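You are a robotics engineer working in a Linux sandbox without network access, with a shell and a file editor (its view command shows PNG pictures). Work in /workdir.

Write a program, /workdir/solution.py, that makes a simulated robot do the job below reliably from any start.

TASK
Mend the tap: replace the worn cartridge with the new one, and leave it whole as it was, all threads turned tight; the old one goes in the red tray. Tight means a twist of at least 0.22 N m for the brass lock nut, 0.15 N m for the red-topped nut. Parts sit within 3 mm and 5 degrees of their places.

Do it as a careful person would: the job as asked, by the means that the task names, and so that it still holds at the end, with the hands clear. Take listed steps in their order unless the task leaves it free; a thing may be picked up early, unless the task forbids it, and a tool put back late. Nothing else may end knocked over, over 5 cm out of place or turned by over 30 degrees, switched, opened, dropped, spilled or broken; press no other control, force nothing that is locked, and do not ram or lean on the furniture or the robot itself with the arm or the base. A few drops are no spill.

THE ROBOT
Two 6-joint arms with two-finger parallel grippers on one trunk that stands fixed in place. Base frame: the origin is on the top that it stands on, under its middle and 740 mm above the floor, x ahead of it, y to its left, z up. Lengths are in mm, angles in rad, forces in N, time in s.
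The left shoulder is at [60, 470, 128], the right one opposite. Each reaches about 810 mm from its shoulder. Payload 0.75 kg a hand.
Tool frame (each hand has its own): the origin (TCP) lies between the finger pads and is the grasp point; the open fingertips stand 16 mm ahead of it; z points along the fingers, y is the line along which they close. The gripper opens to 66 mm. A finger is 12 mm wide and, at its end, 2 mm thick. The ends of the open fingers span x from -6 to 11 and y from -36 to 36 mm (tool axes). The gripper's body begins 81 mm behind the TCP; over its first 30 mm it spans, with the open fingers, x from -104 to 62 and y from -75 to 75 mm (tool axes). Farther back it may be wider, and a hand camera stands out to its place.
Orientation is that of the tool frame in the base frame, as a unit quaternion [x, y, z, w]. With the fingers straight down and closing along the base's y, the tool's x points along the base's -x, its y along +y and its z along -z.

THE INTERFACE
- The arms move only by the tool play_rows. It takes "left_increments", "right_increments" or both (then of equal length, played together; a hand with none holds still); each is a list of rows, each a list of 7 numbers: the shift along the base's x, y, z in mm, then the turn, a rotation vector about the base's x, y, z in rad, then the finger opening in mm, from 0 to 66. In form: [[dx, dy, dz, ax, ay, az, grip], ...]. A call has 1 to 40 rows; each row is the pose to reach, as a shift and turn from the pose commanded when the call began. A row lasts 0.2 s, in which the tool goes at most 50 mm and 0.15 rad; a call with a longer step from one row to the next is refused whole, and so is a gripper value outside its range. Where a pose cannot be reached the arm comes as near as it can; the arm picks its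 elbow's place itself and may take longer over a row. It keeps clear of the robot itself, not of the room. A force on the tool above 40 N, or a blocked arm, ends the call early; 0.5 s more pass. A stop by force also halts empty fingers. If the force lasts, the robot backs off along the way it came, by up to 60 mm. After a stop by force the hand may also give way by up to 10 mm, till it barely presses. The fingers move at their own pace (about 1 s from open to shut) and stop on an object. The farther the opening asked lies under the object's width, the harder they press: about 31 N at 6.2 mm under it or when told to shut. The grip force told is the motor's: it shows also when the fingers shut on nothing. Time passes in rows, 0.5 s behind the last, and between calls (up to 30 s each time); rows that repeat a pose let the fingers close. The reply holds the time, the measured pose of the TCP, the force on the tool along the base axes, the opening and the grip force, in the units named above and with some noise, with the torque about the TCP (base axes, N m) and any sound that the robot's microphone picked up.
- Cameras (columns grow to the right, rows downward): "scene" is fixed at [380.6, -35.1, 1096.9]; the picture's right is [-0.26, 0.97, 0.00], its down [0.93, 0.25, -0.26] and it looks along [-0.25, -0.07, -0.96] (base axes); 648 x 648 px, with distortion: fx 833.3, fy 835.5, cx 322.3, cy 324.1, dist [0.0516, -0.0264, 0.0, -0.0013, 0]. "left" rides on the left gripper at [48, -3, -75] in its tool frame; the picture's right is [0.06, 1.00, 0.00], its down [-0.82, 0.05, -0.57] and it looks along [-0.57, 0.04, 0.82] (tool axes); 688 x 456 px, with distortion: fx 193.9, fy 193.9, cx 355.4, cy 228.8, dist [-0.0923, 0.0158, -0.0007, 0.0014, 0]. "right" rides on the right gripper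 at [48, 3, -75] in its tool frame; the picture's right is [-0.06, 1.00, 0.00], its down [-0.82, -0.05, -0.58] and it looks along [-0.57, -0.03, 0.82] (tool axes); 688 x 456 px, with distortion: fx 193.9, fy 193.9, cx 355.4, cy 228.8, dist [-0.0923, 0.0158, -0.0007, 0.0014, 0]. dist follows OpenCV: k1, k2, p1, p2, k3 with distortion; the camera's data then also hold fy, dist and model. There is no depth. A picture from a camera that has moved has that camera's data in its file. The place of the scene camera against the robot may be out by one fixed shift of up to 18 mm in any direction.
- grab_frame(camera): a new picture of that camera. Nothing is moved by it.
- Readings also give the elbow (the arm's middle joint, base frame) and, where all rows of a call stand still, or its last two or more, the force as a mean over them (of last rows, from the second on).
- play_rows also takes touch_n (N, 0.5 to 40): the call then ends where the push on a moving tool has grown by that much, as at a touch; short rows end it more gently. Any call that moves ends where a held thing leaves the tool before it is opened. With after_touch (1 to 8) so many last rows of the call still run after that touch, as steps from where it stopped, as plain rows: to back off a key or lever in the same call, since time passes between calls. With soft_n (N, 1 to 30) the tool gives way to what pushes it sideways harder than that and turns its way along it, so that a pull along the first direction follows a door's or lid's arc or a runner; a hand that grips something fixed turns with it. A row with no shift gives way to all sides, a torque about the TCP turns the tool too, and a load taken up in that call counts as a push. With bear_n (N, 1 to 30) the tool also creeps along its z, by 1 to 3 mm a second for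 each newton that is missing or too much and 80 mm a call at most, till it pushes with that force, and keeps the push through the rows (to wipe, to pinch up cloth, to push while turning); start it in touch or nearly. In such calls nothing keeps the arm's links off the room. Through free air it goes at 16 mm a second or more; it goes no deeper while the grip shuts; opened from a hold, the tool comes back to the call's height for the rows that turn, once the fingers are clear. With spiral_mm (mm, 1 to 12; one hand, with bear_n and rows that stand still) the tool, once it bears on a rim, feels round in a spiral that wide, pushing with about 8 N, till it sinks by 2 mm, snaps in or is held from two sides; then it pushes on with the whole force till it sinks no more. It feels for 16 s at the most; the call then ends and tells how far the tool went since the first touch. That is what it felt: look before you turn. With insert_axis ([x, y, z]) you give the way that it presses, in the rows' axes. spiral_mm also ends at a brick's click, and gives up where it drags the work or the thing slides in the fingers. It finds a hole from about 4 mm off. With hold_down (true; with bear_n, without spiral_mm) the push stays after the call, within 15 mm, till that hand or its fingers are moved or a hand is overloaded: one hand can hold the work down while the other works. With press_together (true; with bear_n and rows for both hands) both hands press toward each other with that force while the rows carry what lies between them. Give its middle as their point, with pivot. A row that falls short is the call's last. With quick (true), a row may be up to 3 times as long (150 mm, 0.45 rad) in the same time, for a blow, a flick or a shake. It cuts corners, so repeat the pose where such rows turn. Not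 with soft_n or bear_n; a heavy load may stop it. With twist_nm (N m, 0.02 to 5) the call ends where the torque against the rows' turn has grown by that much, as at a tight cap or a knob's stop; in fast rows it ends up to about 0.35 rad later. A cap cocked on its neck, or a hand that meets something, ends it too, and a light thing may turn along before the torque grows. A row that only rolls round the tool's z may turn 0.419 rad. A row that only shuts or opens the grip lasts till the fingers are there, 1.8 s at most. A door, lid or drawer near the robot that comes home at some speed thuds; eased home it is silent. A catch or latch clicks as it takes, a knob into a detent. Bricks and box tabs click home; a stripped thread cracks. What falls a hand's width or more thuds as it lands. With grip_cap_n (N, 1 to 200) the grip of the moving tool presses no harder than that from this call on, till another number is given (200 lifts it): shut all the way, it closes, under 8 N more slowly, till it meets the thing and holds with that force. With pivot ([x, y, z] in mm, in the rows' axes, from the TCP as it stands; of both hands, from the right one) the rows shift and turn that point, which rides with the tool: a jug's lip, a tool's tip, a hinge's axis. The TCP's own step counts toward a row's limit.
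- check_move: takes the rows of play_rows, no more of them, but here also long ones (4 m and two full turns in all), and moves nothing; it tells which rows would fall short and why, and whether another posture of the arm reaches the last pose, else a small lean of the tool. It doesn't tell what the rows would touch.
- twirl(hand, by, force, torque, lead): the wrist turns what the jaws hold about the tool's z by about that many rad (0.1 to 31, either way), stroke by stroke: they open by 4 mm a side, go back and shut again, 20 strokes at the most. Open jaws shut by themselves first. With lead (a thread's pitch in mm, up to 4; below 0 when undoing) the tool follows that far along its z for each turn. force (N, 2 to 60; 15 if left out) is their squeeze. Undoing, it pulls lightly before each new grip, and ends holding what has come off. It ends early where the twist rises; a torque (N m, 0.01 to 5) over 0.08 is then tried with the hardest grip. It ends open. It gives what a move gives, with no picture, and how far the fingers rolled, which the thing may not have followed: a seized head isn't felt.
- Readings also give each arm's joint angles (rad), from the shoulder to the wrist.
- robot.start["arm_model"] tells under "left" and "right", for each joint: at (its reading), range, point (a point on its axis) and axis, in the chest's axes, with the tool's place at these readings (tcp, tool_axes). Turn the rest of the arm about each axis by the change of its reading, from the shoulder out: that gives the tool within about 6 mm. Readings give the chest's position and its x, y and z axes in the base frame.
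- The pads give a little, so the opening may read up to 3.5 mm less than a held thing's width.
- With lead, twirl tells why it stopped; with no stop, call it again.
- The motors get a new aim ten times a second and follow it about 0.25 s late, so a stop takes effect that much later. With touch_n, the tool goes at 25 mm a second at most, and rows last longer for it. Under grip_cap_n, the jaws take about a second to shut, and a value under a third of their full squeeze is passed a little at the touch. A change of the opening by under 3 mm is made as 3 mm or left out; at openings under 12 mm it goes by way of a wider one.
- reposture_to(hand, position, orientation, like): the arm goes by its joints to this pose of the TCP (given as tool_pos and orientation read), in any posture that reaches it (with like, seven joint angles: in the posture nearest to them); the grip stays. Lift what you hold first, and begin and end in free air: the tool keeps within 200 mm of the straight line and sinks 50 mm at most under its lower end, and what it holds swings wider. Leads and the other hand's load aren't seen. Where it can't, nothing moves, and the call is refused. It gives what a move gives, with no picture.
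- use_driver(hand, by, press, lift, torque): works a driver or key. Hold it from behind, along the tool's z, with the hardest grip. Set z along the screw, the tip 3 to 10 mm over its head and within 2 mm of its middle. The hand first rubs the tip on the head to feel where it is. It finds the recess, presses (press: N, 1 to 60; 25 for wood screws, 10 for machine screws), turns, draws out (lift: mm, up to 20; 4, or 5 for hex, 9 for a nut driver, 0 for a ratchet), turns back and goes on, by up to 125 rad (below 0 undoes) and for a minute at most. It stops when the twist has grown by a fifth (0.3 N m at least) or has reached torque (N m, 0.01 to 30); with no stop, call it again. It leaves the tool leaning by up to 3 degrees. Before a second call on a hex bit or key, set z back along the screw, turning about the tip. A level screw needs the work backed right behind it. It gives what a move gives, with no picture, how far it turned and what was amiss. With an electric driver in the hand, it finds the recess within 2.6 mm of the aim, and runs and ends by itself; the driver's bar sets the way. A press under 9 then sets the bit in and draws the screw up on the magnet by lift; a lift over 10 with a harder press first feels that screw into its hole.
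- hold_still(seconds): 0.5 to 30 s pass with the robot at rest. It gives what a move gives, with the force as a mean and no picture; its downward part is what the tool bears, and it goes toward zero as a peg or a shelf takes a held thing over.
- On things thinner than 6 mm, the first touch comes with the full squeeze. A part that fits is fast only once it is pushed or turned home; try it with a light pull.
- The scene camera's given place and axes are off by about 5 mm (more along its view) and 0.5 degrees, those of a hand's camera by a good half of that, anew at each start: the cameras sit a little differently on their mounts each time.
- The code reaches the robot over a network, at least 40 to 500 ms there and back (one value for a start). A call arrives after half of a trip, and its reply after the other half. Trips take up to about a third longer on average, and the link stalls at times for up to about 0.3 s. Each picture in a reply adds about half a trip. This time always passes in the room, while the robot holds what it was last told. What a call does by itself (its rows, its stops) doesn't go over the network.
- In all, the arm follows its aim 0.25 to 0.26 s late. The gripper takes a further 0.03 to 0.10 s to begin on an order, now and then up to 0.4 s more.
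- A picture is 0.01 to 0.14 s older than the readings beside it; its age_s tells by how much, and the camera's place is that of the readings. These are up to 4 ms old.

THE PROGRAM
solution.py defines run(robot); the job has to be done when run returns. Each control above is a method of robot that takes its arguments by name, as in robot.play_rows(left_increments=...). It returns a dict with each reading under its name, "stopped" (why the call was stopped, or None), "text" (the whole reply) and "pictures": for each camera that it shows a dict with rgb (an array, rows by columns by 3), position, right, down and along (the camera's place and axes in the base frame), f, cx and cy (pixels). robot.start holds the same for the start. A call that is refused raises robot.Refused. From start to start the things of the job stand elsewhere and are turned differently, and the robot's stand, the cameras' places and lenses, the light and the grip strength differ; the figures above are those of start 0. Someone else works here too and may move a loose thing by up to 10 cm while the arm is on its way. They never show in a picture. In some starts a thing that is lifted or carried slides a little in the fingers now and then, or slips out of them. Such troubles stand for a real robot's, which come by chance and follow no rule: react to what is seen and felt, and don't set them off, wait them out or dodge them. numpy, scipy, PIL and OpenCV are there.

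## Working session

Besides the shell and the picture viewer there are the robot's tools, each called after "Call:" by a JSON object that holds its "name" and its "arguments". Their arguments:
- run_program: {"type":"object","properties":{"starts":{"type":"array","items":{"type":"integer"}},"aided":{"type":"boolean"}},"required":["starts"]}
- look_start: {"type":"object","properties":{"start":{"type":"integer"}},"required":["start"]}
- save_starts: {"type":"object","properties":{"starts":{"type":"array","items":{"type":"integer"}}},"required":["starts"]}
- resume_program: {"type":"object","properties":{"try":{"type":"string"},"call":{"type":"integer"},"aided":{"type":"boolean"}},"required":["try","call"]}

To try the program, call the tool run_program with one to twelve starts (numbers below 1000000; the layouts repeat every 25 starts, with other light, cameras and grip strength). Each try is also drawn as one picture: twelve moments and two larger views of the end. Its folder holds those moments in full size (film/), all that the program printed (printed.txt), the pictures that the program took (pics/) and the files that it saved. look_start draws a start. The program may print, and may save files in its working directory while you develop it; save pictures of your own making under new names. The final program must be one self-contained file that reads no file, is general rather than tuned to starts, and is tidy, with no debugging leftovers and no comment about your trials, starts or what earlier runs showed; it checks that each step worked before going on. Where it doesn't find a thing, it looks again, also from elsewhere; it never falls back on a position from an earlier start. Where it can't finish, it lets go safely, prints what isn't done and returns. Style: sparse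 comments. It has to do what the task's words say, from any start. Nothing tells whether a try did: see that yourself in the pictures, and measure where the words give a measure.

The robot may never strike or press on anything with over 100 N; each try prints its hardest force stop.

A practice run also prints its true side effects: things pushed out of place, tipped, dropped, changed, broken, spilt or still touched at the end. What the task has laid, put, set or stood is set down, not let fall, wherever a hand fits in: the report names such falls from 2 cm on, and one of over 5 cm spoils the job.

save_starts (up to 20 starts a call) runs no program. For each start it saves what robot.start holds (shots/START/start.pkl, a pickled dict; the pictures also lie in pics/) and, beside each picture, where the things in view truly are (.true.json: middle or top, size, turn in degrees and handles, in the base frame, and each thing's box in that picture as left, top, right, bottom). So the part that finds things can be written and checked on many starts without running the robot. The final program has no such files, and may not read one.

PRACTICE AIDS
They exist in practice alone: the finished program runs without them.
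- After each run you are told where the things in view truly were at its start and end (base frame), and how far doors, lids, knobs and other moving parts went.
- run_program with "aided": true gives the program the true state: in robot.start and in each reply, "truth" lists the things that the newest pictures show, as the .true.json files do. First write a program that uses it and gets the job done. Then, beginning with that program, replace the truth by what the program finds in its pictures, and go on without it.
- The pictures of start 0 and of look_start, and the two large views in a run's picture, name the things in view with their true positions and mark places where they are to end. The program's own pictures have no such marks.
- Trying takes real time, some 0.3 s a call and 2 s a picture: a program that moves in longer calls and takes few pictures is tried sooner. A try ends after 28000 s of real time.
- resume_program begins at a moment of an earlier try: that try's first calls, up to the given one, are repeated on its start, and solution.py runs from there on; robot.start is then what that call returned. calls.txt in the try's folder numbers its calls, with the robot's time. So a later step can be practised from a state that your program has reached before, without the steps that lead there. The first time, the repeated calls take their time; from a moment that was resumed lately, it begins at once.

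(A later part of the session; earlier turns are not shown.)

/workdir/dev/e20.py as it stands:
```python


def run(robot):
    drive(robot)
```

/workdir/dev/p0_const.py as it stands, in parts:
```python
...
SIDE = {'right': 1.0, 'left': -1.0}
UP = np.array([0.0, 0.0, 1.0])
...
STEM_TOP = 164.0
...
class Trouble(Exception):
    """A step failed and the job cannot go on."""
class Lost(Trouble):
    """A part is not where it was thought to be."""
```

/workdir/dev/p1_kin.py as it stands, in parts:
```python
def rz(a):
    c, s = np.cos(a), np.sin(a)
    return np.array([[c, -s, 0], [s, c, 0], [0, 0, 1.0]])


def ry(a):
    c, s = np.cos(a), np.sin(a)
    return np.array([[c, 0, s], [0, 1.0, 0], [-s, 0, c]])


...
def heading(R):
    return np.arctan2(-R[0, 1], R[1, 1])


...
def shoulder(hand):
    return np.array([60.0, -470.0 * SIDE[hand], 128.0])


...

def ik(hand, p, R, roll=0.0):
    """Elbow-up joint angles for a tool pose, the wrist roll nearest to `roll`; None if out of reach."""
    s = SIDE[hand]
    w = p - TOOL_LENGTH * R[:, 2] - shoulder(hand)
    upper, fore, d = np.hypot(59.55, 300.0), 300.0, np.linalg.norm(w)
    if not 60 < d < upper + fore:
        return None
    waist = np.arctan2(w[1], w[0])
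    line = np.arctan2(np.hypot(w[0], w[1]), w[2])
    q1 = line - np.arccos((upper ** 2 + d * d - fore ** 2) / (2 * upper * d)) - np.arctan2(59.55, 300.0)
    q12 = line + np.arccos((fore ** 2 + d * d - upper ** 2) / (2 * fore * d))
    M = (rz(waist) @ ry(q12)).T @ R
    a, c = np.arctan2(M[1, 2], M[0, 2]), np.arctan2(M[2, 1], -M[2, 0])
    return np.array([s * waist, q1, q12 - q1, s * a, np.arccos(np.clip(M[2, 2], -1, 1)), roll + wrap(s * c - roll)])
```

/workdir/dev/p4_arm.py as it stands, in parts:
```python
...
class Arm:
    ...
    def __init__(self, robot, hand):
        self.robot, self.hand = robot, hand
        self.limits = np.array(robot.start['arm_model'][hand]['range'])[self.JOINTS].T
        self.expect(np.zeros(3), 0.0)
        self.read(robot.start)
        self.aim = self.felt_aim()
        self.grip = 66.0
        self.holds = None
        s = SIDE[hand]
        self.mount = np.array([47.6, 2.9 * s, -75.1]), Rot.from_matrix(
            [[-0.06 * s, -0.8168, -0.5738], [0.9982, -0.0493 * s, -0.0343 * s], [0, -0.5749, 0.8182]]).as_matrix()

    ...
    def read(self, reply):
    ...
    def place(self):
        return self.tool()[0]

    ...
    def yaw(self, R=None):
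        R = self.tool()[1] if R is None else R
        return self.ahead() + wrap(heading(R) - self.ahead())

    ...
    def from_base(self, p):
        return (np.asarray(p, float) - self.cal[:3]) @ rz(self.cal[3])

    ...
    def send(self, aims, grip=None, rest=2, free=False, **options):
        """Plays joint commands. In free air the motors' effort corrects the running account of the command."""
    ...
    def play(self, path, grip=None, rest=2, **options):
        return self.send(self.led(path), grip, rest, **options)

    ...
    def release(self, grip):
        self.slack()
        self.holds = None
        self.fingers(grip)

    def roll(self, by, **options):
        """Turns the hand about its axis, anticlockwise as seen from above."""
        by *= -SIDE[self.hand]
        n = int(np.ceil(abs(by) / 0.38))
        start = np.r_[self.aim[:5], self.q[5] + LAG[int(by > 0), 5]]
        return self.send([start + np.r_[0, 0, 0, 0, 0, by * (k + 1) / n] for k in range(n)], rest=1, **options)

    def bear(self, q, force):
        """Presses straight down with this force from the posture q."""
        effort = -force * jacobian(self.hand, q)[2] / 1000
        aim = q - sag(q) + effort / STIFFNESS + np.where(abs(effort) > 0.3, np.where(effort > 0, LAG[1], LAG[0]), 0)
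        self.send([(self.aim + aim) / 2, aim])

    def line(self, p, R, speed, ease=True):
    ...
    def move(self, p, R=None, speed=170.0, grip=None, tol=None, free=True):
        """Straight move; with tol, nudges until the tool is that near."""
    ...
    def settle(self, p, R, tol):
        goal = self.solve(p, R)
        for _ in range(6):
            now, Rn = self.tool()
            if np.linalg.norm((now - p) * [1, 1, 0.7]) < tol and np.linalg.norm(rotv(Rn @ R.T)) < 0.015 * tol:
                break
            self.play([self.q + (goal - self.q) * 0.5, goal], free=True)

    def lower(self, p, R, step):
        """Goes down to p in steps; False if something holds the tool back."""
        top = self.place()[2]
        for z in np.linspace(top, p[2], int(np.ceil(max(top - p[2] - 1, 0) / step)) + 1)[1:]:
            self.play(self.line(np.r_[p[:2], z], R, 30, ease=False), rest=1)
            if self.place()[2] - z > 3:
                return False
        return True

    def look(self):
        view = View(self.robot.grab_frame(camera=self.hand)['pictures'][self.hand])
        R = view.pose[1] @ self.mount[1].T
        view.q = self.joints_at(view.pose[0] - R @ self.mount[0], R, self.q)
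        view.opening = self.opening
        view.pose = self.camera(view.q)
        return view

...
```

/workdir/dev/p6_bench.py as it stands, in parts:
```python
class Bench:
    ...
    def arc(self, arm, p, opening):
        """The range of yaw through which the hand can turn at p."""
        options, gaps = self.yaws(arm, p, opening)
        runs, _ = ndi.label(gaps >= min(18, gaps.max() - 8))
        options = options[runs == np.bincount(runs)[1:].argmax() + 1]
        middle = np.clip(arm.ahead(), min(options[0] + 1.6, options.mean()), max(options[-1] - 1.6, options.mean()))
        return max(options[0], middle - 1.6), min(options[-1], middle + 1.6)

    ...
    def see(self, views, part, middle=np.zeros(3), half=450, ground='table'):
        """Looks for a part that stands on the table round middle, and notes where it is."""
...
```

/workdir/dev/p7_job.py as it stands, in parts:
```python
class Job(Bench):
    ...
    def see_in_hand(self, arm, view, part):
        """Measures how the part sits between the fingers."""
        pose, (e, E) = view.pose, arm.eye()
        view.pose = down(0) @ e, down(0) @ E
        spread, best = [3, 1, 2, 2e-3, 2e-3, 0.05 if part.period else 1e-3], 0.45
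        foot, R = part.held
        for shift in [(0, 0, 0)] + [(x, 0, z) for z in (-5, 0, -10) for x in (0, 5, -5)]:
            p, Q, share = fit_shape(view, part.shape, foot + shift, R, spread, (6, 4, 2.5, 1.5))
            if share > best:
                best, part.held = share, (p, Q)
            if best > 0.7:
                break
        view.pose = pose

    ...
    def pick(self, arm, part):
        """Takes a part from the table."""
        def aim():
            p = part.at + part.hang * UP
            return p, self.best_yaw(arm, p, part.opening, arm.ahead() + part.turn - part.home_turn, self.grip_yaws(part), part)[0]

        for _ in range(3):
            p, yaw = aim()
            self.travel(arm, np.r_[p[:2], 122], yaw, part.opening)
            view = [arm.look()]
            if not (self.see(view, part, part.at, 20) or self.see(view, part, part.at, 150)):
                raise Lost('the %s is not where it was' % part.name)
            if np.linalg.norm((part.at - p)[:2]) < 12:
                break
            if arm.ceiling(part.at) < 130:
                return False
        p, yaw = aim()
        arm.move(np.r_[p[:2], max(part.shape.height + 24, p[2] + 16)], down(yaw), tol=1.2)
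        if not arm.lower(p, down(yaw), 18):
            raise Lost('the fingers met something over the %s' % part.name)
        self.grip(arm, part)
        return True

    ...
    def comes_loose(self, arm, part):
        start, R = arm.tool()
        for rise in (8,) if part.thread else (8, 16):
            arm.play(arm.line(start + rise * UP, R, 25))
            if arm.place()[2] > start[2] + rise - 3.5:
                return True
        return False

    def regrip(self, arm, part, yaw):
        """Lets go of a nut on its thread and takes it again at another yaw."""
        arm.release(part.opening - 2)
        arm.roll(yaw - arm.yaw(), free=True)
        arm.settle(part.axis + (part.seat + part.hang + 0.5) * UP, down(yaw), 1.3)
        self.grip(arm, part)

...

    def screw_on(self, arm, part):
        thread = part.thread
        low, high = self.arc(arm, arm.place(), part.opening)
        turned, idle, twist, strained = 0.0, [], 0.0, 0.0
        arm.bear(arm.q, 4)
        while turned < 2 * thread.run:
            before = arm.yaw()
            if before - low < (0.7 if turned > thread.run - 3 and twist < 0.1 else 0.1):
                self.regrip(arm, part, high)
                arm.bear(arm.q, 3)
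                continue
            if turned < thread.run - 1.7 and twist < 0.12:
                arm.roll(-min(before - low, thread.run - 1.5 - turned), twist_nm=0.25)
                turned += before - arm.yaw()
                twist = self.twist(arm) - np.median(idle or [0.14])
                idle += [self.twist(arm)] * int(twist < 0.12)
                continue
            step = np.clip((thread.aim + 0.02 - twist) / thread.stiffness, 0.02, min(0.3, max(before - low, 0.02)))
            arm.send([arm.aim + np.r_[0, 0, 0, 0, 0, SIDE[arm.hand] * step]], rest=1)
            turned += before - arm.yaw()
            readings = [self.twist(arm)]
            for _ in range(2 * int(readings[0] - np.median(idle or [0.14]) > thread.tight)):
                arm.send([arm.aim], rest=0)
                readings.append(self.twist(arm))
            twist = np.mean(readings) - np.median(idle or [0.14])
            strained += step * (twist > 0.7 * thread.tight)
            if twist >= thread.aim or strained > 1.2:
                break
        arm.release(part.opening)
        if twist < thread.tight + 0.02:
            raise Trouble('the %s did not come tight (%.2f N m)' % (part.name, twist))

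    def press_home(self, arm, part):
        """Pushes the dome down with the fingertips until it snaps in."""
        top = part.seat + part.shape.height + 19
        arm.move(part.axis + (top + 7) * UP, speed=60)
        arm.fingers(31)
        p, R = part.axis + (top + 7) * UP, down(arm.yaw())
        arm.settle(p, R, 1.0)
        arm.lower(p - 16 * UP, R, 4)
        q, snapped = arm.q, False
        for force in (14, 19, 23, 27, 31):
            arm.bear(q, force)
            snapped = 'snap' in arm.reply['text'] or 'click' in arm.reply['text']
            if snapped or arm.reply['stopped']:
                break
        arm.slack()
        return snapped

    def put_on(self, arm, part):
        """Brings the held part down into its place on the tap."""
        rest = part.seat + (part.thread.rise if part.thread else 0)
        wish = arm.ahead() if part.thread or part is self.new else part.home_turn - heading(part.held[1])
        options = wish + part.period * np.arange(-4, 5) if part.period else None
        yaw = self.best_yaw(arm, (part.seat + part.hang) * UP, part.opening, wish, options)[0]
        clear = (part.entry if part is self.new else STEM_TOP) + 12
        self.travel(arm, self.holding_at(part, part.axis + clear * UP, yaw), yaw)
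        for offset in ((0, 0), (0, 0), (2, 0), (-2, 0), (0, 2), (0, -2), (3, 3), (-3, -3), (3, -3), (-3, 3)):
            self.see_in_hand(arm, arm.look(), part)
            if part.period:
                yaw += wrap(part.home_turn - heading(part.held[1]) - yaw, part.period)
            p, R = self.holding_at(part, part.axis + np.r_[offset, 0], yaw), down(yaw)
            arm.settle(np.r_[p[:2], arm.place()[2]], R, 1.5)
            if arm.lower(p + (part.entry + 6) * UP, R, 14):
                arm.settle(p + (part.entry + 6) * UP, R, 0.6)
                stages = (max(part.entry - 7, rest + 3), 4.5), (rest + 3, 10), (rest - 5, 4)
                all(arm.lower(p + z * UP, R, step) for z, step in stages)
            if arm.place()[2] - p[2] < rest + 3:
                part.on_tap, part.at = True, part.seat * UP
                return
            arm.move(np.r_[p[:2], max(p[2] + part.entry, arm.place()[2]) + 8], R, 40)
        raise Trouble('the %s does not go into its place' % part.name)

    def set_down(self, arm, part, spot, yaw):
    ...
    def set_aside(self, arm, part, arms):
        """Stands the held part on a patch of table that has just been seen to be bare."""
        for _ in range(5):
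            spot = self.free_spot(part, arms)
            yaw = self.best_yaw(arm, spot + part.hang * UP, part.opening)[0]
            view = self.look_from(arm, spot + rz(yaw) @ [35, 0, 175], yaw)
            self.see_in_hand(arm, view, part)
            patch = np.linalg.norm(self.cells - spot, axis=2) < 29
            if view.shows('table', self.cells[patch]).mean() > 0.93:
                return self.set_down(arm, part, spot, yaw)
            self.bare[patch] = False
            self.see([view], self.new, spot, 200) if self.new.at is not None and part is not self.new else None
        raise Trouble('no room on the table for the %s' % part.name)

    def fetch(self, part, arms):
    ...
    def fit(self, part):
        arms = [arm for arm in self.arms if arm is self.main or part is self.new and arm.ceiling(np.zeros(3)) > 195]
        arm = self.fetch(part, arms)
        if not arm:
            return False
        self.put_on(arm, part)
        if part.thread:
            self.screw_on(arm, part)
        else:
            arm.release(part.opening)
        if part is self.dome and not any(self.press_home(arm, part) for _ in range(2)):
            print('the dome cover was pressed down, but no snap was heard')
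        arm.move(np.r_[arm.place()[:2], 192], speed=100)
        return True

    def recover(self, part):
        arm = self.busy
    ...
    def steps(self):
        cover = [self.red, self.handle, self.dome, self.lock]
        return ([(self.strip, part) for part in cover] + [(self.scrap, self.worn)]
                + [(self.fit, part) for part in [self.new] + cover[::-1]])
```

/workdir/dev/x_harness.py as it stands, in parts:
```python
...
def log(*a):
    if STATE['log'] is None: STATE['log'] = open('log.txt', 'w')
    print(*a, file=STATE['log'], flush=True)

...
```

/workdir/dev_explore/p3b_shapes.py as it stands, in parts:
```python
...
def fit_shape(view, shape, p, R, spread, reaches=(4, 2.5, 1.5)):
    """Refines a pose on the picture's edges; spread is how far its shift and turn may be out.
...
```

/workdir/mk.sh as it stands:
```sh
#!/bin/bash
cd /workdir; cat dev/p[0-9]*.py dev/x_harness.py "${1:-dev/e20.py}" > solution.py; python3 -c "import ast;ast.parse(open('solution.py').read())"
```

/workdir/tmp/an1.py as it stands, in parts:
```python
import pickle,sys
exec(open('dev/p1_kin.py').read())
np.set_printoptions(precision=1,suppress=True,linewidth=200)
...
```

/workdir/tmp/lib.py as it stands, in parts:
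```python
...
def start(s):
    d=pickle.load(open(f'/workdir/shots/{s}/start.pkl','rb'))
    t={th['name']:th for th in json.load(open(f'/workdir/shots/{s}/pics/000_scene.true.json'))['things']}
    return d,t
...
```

View /workdir/runs/028_start3/film.png

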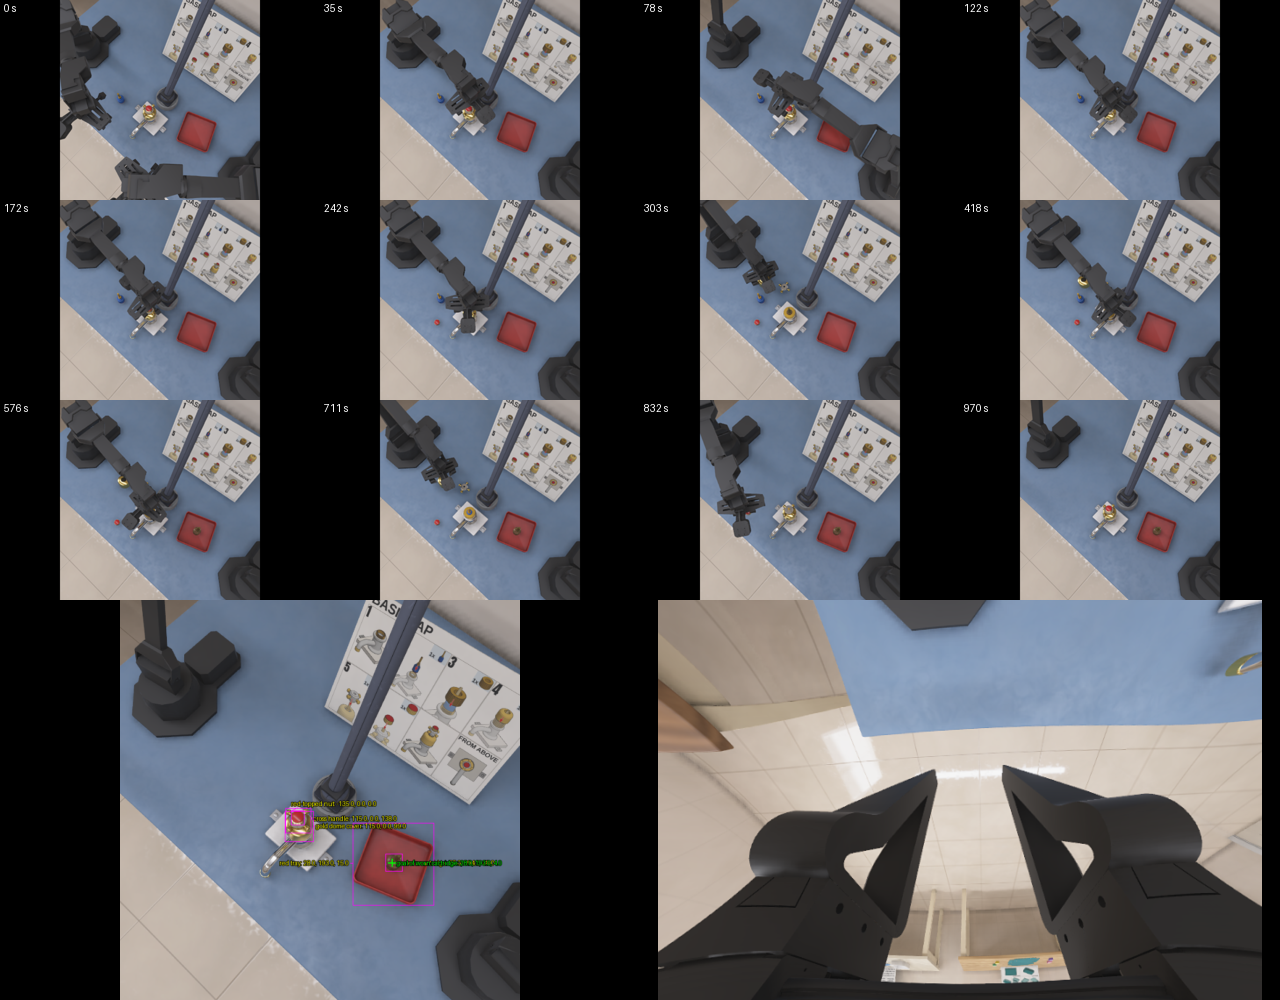

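```bash
cd /workdir; python3 - <<'E'
import re
def sub(path, old, new):
    s=open(path).read(); assert s.count(old)==1,(path,old,s.count(old)); open(path,'w').write(s.replace(old,new))
# 1 roll unwrapped
sub('dev/p1_kin.py','''def ik(hand, p, R, roll=0.0):
    """Elbow-up joint angles for a tool pose, the wrist roll nearest to `roll`; None if out of reach."""''','''def ik(hand, p, R, roll=None):
    """Elbow-up joint angles for a tool pose, or None; the wrist roll is the one nearest to `roll`."""''')
sub('dev/p1_kin.py','''    M = (rz(waist) @ ry(q12)).T @ R
''','''    roll = s * (waist - heading(R)) if roll is None else roll
    M = (rz(waist) @ ry(q12)).T @ R
''')
# 3 steering, 4 blocked
sub('dev/p4_arm.py','''        self.holds = None
        s = SIDE[hand]''','''        self.holds = None
        self.trim = 1.0
        s = SIDE[hand]''')
sub('dev/p4_arm.py','''        for _ in range(6):
            now, Rn''','''        for _ in range(3):
            now, Rn''')
s=open('dev/p4_arm.py').read()
a=s.index('    def lower('); b=s.index('    def look(')
s=s[:a]+'''    def lower(self, p, R, step, steer=True):
        """Goes down to p in steps; False if something holds the tool back. Steering trims the hand's drift to the shoulder."""
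        top = self.place()[2]
        out = (p - self.from_base(shoulder(self.hand)))[:2]
        out /= np.linalg.norm(out)
        for z in np.linspace(top, p[2], int(np.ceil(max(top - p[2] - 1, 0) / step)) + 1)[1:]:
            self.play(self.line(np.r_[p[:2] + self.trim * out, z], R, 30, ease=False), rest=1)
            lag = self.place()[2] - z
            if self.reply['stopped'] or lag > 6 or lag > 3 and self.force[2] > 6.5:
                return False
            self.trim = np.clip(self.trim + 0.35 * steer * (p - self.place())[:2] @ out, -2.5, 3.5)
        return True

'''+s[b:]
open('dev/p4_arm.py','w').write(s)

sub('dev/p7_job.py','if best > 0.7:','if best > 0.6:')
sub('dev/p7_job.py','''            if arm.place()[2] > start[2] + rise - 3.5:
                return True''','''            risen = arm.place()[2] - start[2]
            if risen > rise - 3.5 or risen > rise / 2 and arm.force[2] > -8:
                return True''')
s=open('dev/p7_job.py').read()
a=s.index('    def screw_on('); b=s.index('    def press_home(')
s=s[:a]+'''    def screw_on(self, arm, part):
        """Runs a nut down in long strokes, then draws it tight in short steps."""
        thread = part.thread
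        low, high = self.arc(arm, arm.place(), part.opening)
        turned, idle, twist, strains = 0.0, [0.14], 0.0, [0.0, 0.0]
        arm.bear(arm.q, 4)
        while turned < 2 * thread.run and len(strains) < 9:
            before, running = arm.yaw(), twist < 0.11
            if before - low < (0.7 if running and turned > thread.run - 3 else 0.1):
                self.regrip(arm, part, high)
                arm.bear(arm.q, 3)
                continue
            if running and turned < thread.run - 1.2:
                arm.roll(-min(before - low, thread.run - 1 - turned), twist_nm=0.25)
            else:
                step = np.clip((thread.aim + 0.03 - twist) / thread.stiffness, 0.02, min(0.3, before - low))
                arm.send([arm.aim + np.r_[0, 0, 0, 0, 0, SIDE[arm.hand] * step]], rest=1)
            turned += before - arm.yaw()
            twist = self.twist(arm) - np.median(idle)
            if twist < 0.11:
                idle.append(self.twist(arm))
            elif twist > 0.8 * thread.tight:
                strains.append(twist)
            if sorted(strains)[-2] >= thread.aim:
                break
        arm.release(part.opening)
        log('   tight', part.name, 'turned %.2f idle %.2f' % (turned, np.median(idle)), np.round(strains[2:], 2))
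        if sorted(strains)[-2] < thread.tight + 0.03:
            raise Trouble('the %s did not come tight' % part.name)

'''+s[b:]
s=s.replace('''        clear = (part.entry if part is self.new else STEM_TOP) + 12
''','''        clear = max(part.entry + 24, 0 if part is self.new else STEM_TOP + 12)
''')
s=s.replace('''            arm.settle(np.r_[p[:2], arm.place()[2]], R, 1.5)
            if arm.lower(p + (part.entry + 6) * UP, R, 14):
                arm.settle(p + (part.entry + 6) * UP, R, 0.6)
                stages = (max(part.entry - 7, rest + 3), 4.5), (rest + 3, 10), (rest - 5, 4)
                all(arm.lower(p + z * UP, R, step) for z, step in stages)
''','''            arm.settle(np.r_[p[:2], arm.place()[2]], R, 2)
            stages = [(part.entry + 20, 14, True), (part.entry + 2, 4.5, True),
                      (max(part.entry - 7, rest + 3), 4.5, False), (rest + 3, 10, False), (rest - 6, 4, False)]
            all(arm.lower(p + z * UP, R, step, steer) for z, step, steer in stages)
''')
s=s.replace("arm.move(np.r_[p[:2], max(p[2] + part.entry, arm.place()[2]) + 8], R, 40)","arm.move(np.r_[p[:2], max(p[2] + part.entry, arm.place()[2]) + 14], R, 40)")
s=s.replace("arm.lower(p - 16 * UP, R, 4)","arm.lower(p - 16 * UP, R, 4, False)")
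s=s.replace('''            self.see([view], self.new, spot, 200) if self.new.at is not None and part is not self.new else None
''','''            if part is not self.new and not self.new.on_tap:
                self.see([view], self.new, spot, 200)
''')
open('dev/p7_job.py','w').write(s)
E
grep -n "log(" dev/p*.py
```

```text
dev/p2_cam.py:22:        table = (abs(np.log(r / g) + 0.16) < 0.09) & (abs(np.log(b / g) - 0.15) < 0.08) & (g > 55)
dev/p2_cam.py:27:            'white': (abs(np.log(r / b)) < 0.17) & (g > 140),
dev/p7_job.py:144:        log('   tight', part.name, 'turned %.2f idle %.2f' % (turned, np.median(idle)), np.round(strains[2:], 2))
```

```bash
cd /workdir; python3 - <<'E'
def sub(path, old, new):
    s=open(path).read(); assert s.count(old)==1,(path,old,s.count(old)); open(path,'w').write(s.replace(old,new))
sub('dev/p7_job.py','''        arm.move(np.r_[arm.place()[:2], 192], speed=100)
        return True
''','''        arm.move(np.r_[arm.place()[:2], 192], speed=100)
        p, R, share = fit_shape(arm.look(), part.shape, part.axis + part.seat * UP, rz(part.home_turn), [1, 1, 3, 1e-3, 1e-3, 0.1 if part.period else 1e-3])
        return True
''')
sub('dev/p7_job.py','''                return self.set_down(arm, part, spot, yaw)
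''','''                self.set_down(arm, part, spot, yaw)
                if not self.see([arm.look()], part, part.at, 20):
                    raise Lost('the %s does not stand where it was set down' % part.name)
                return
''')
E
./mk.sh
```

```text
(no output)
```

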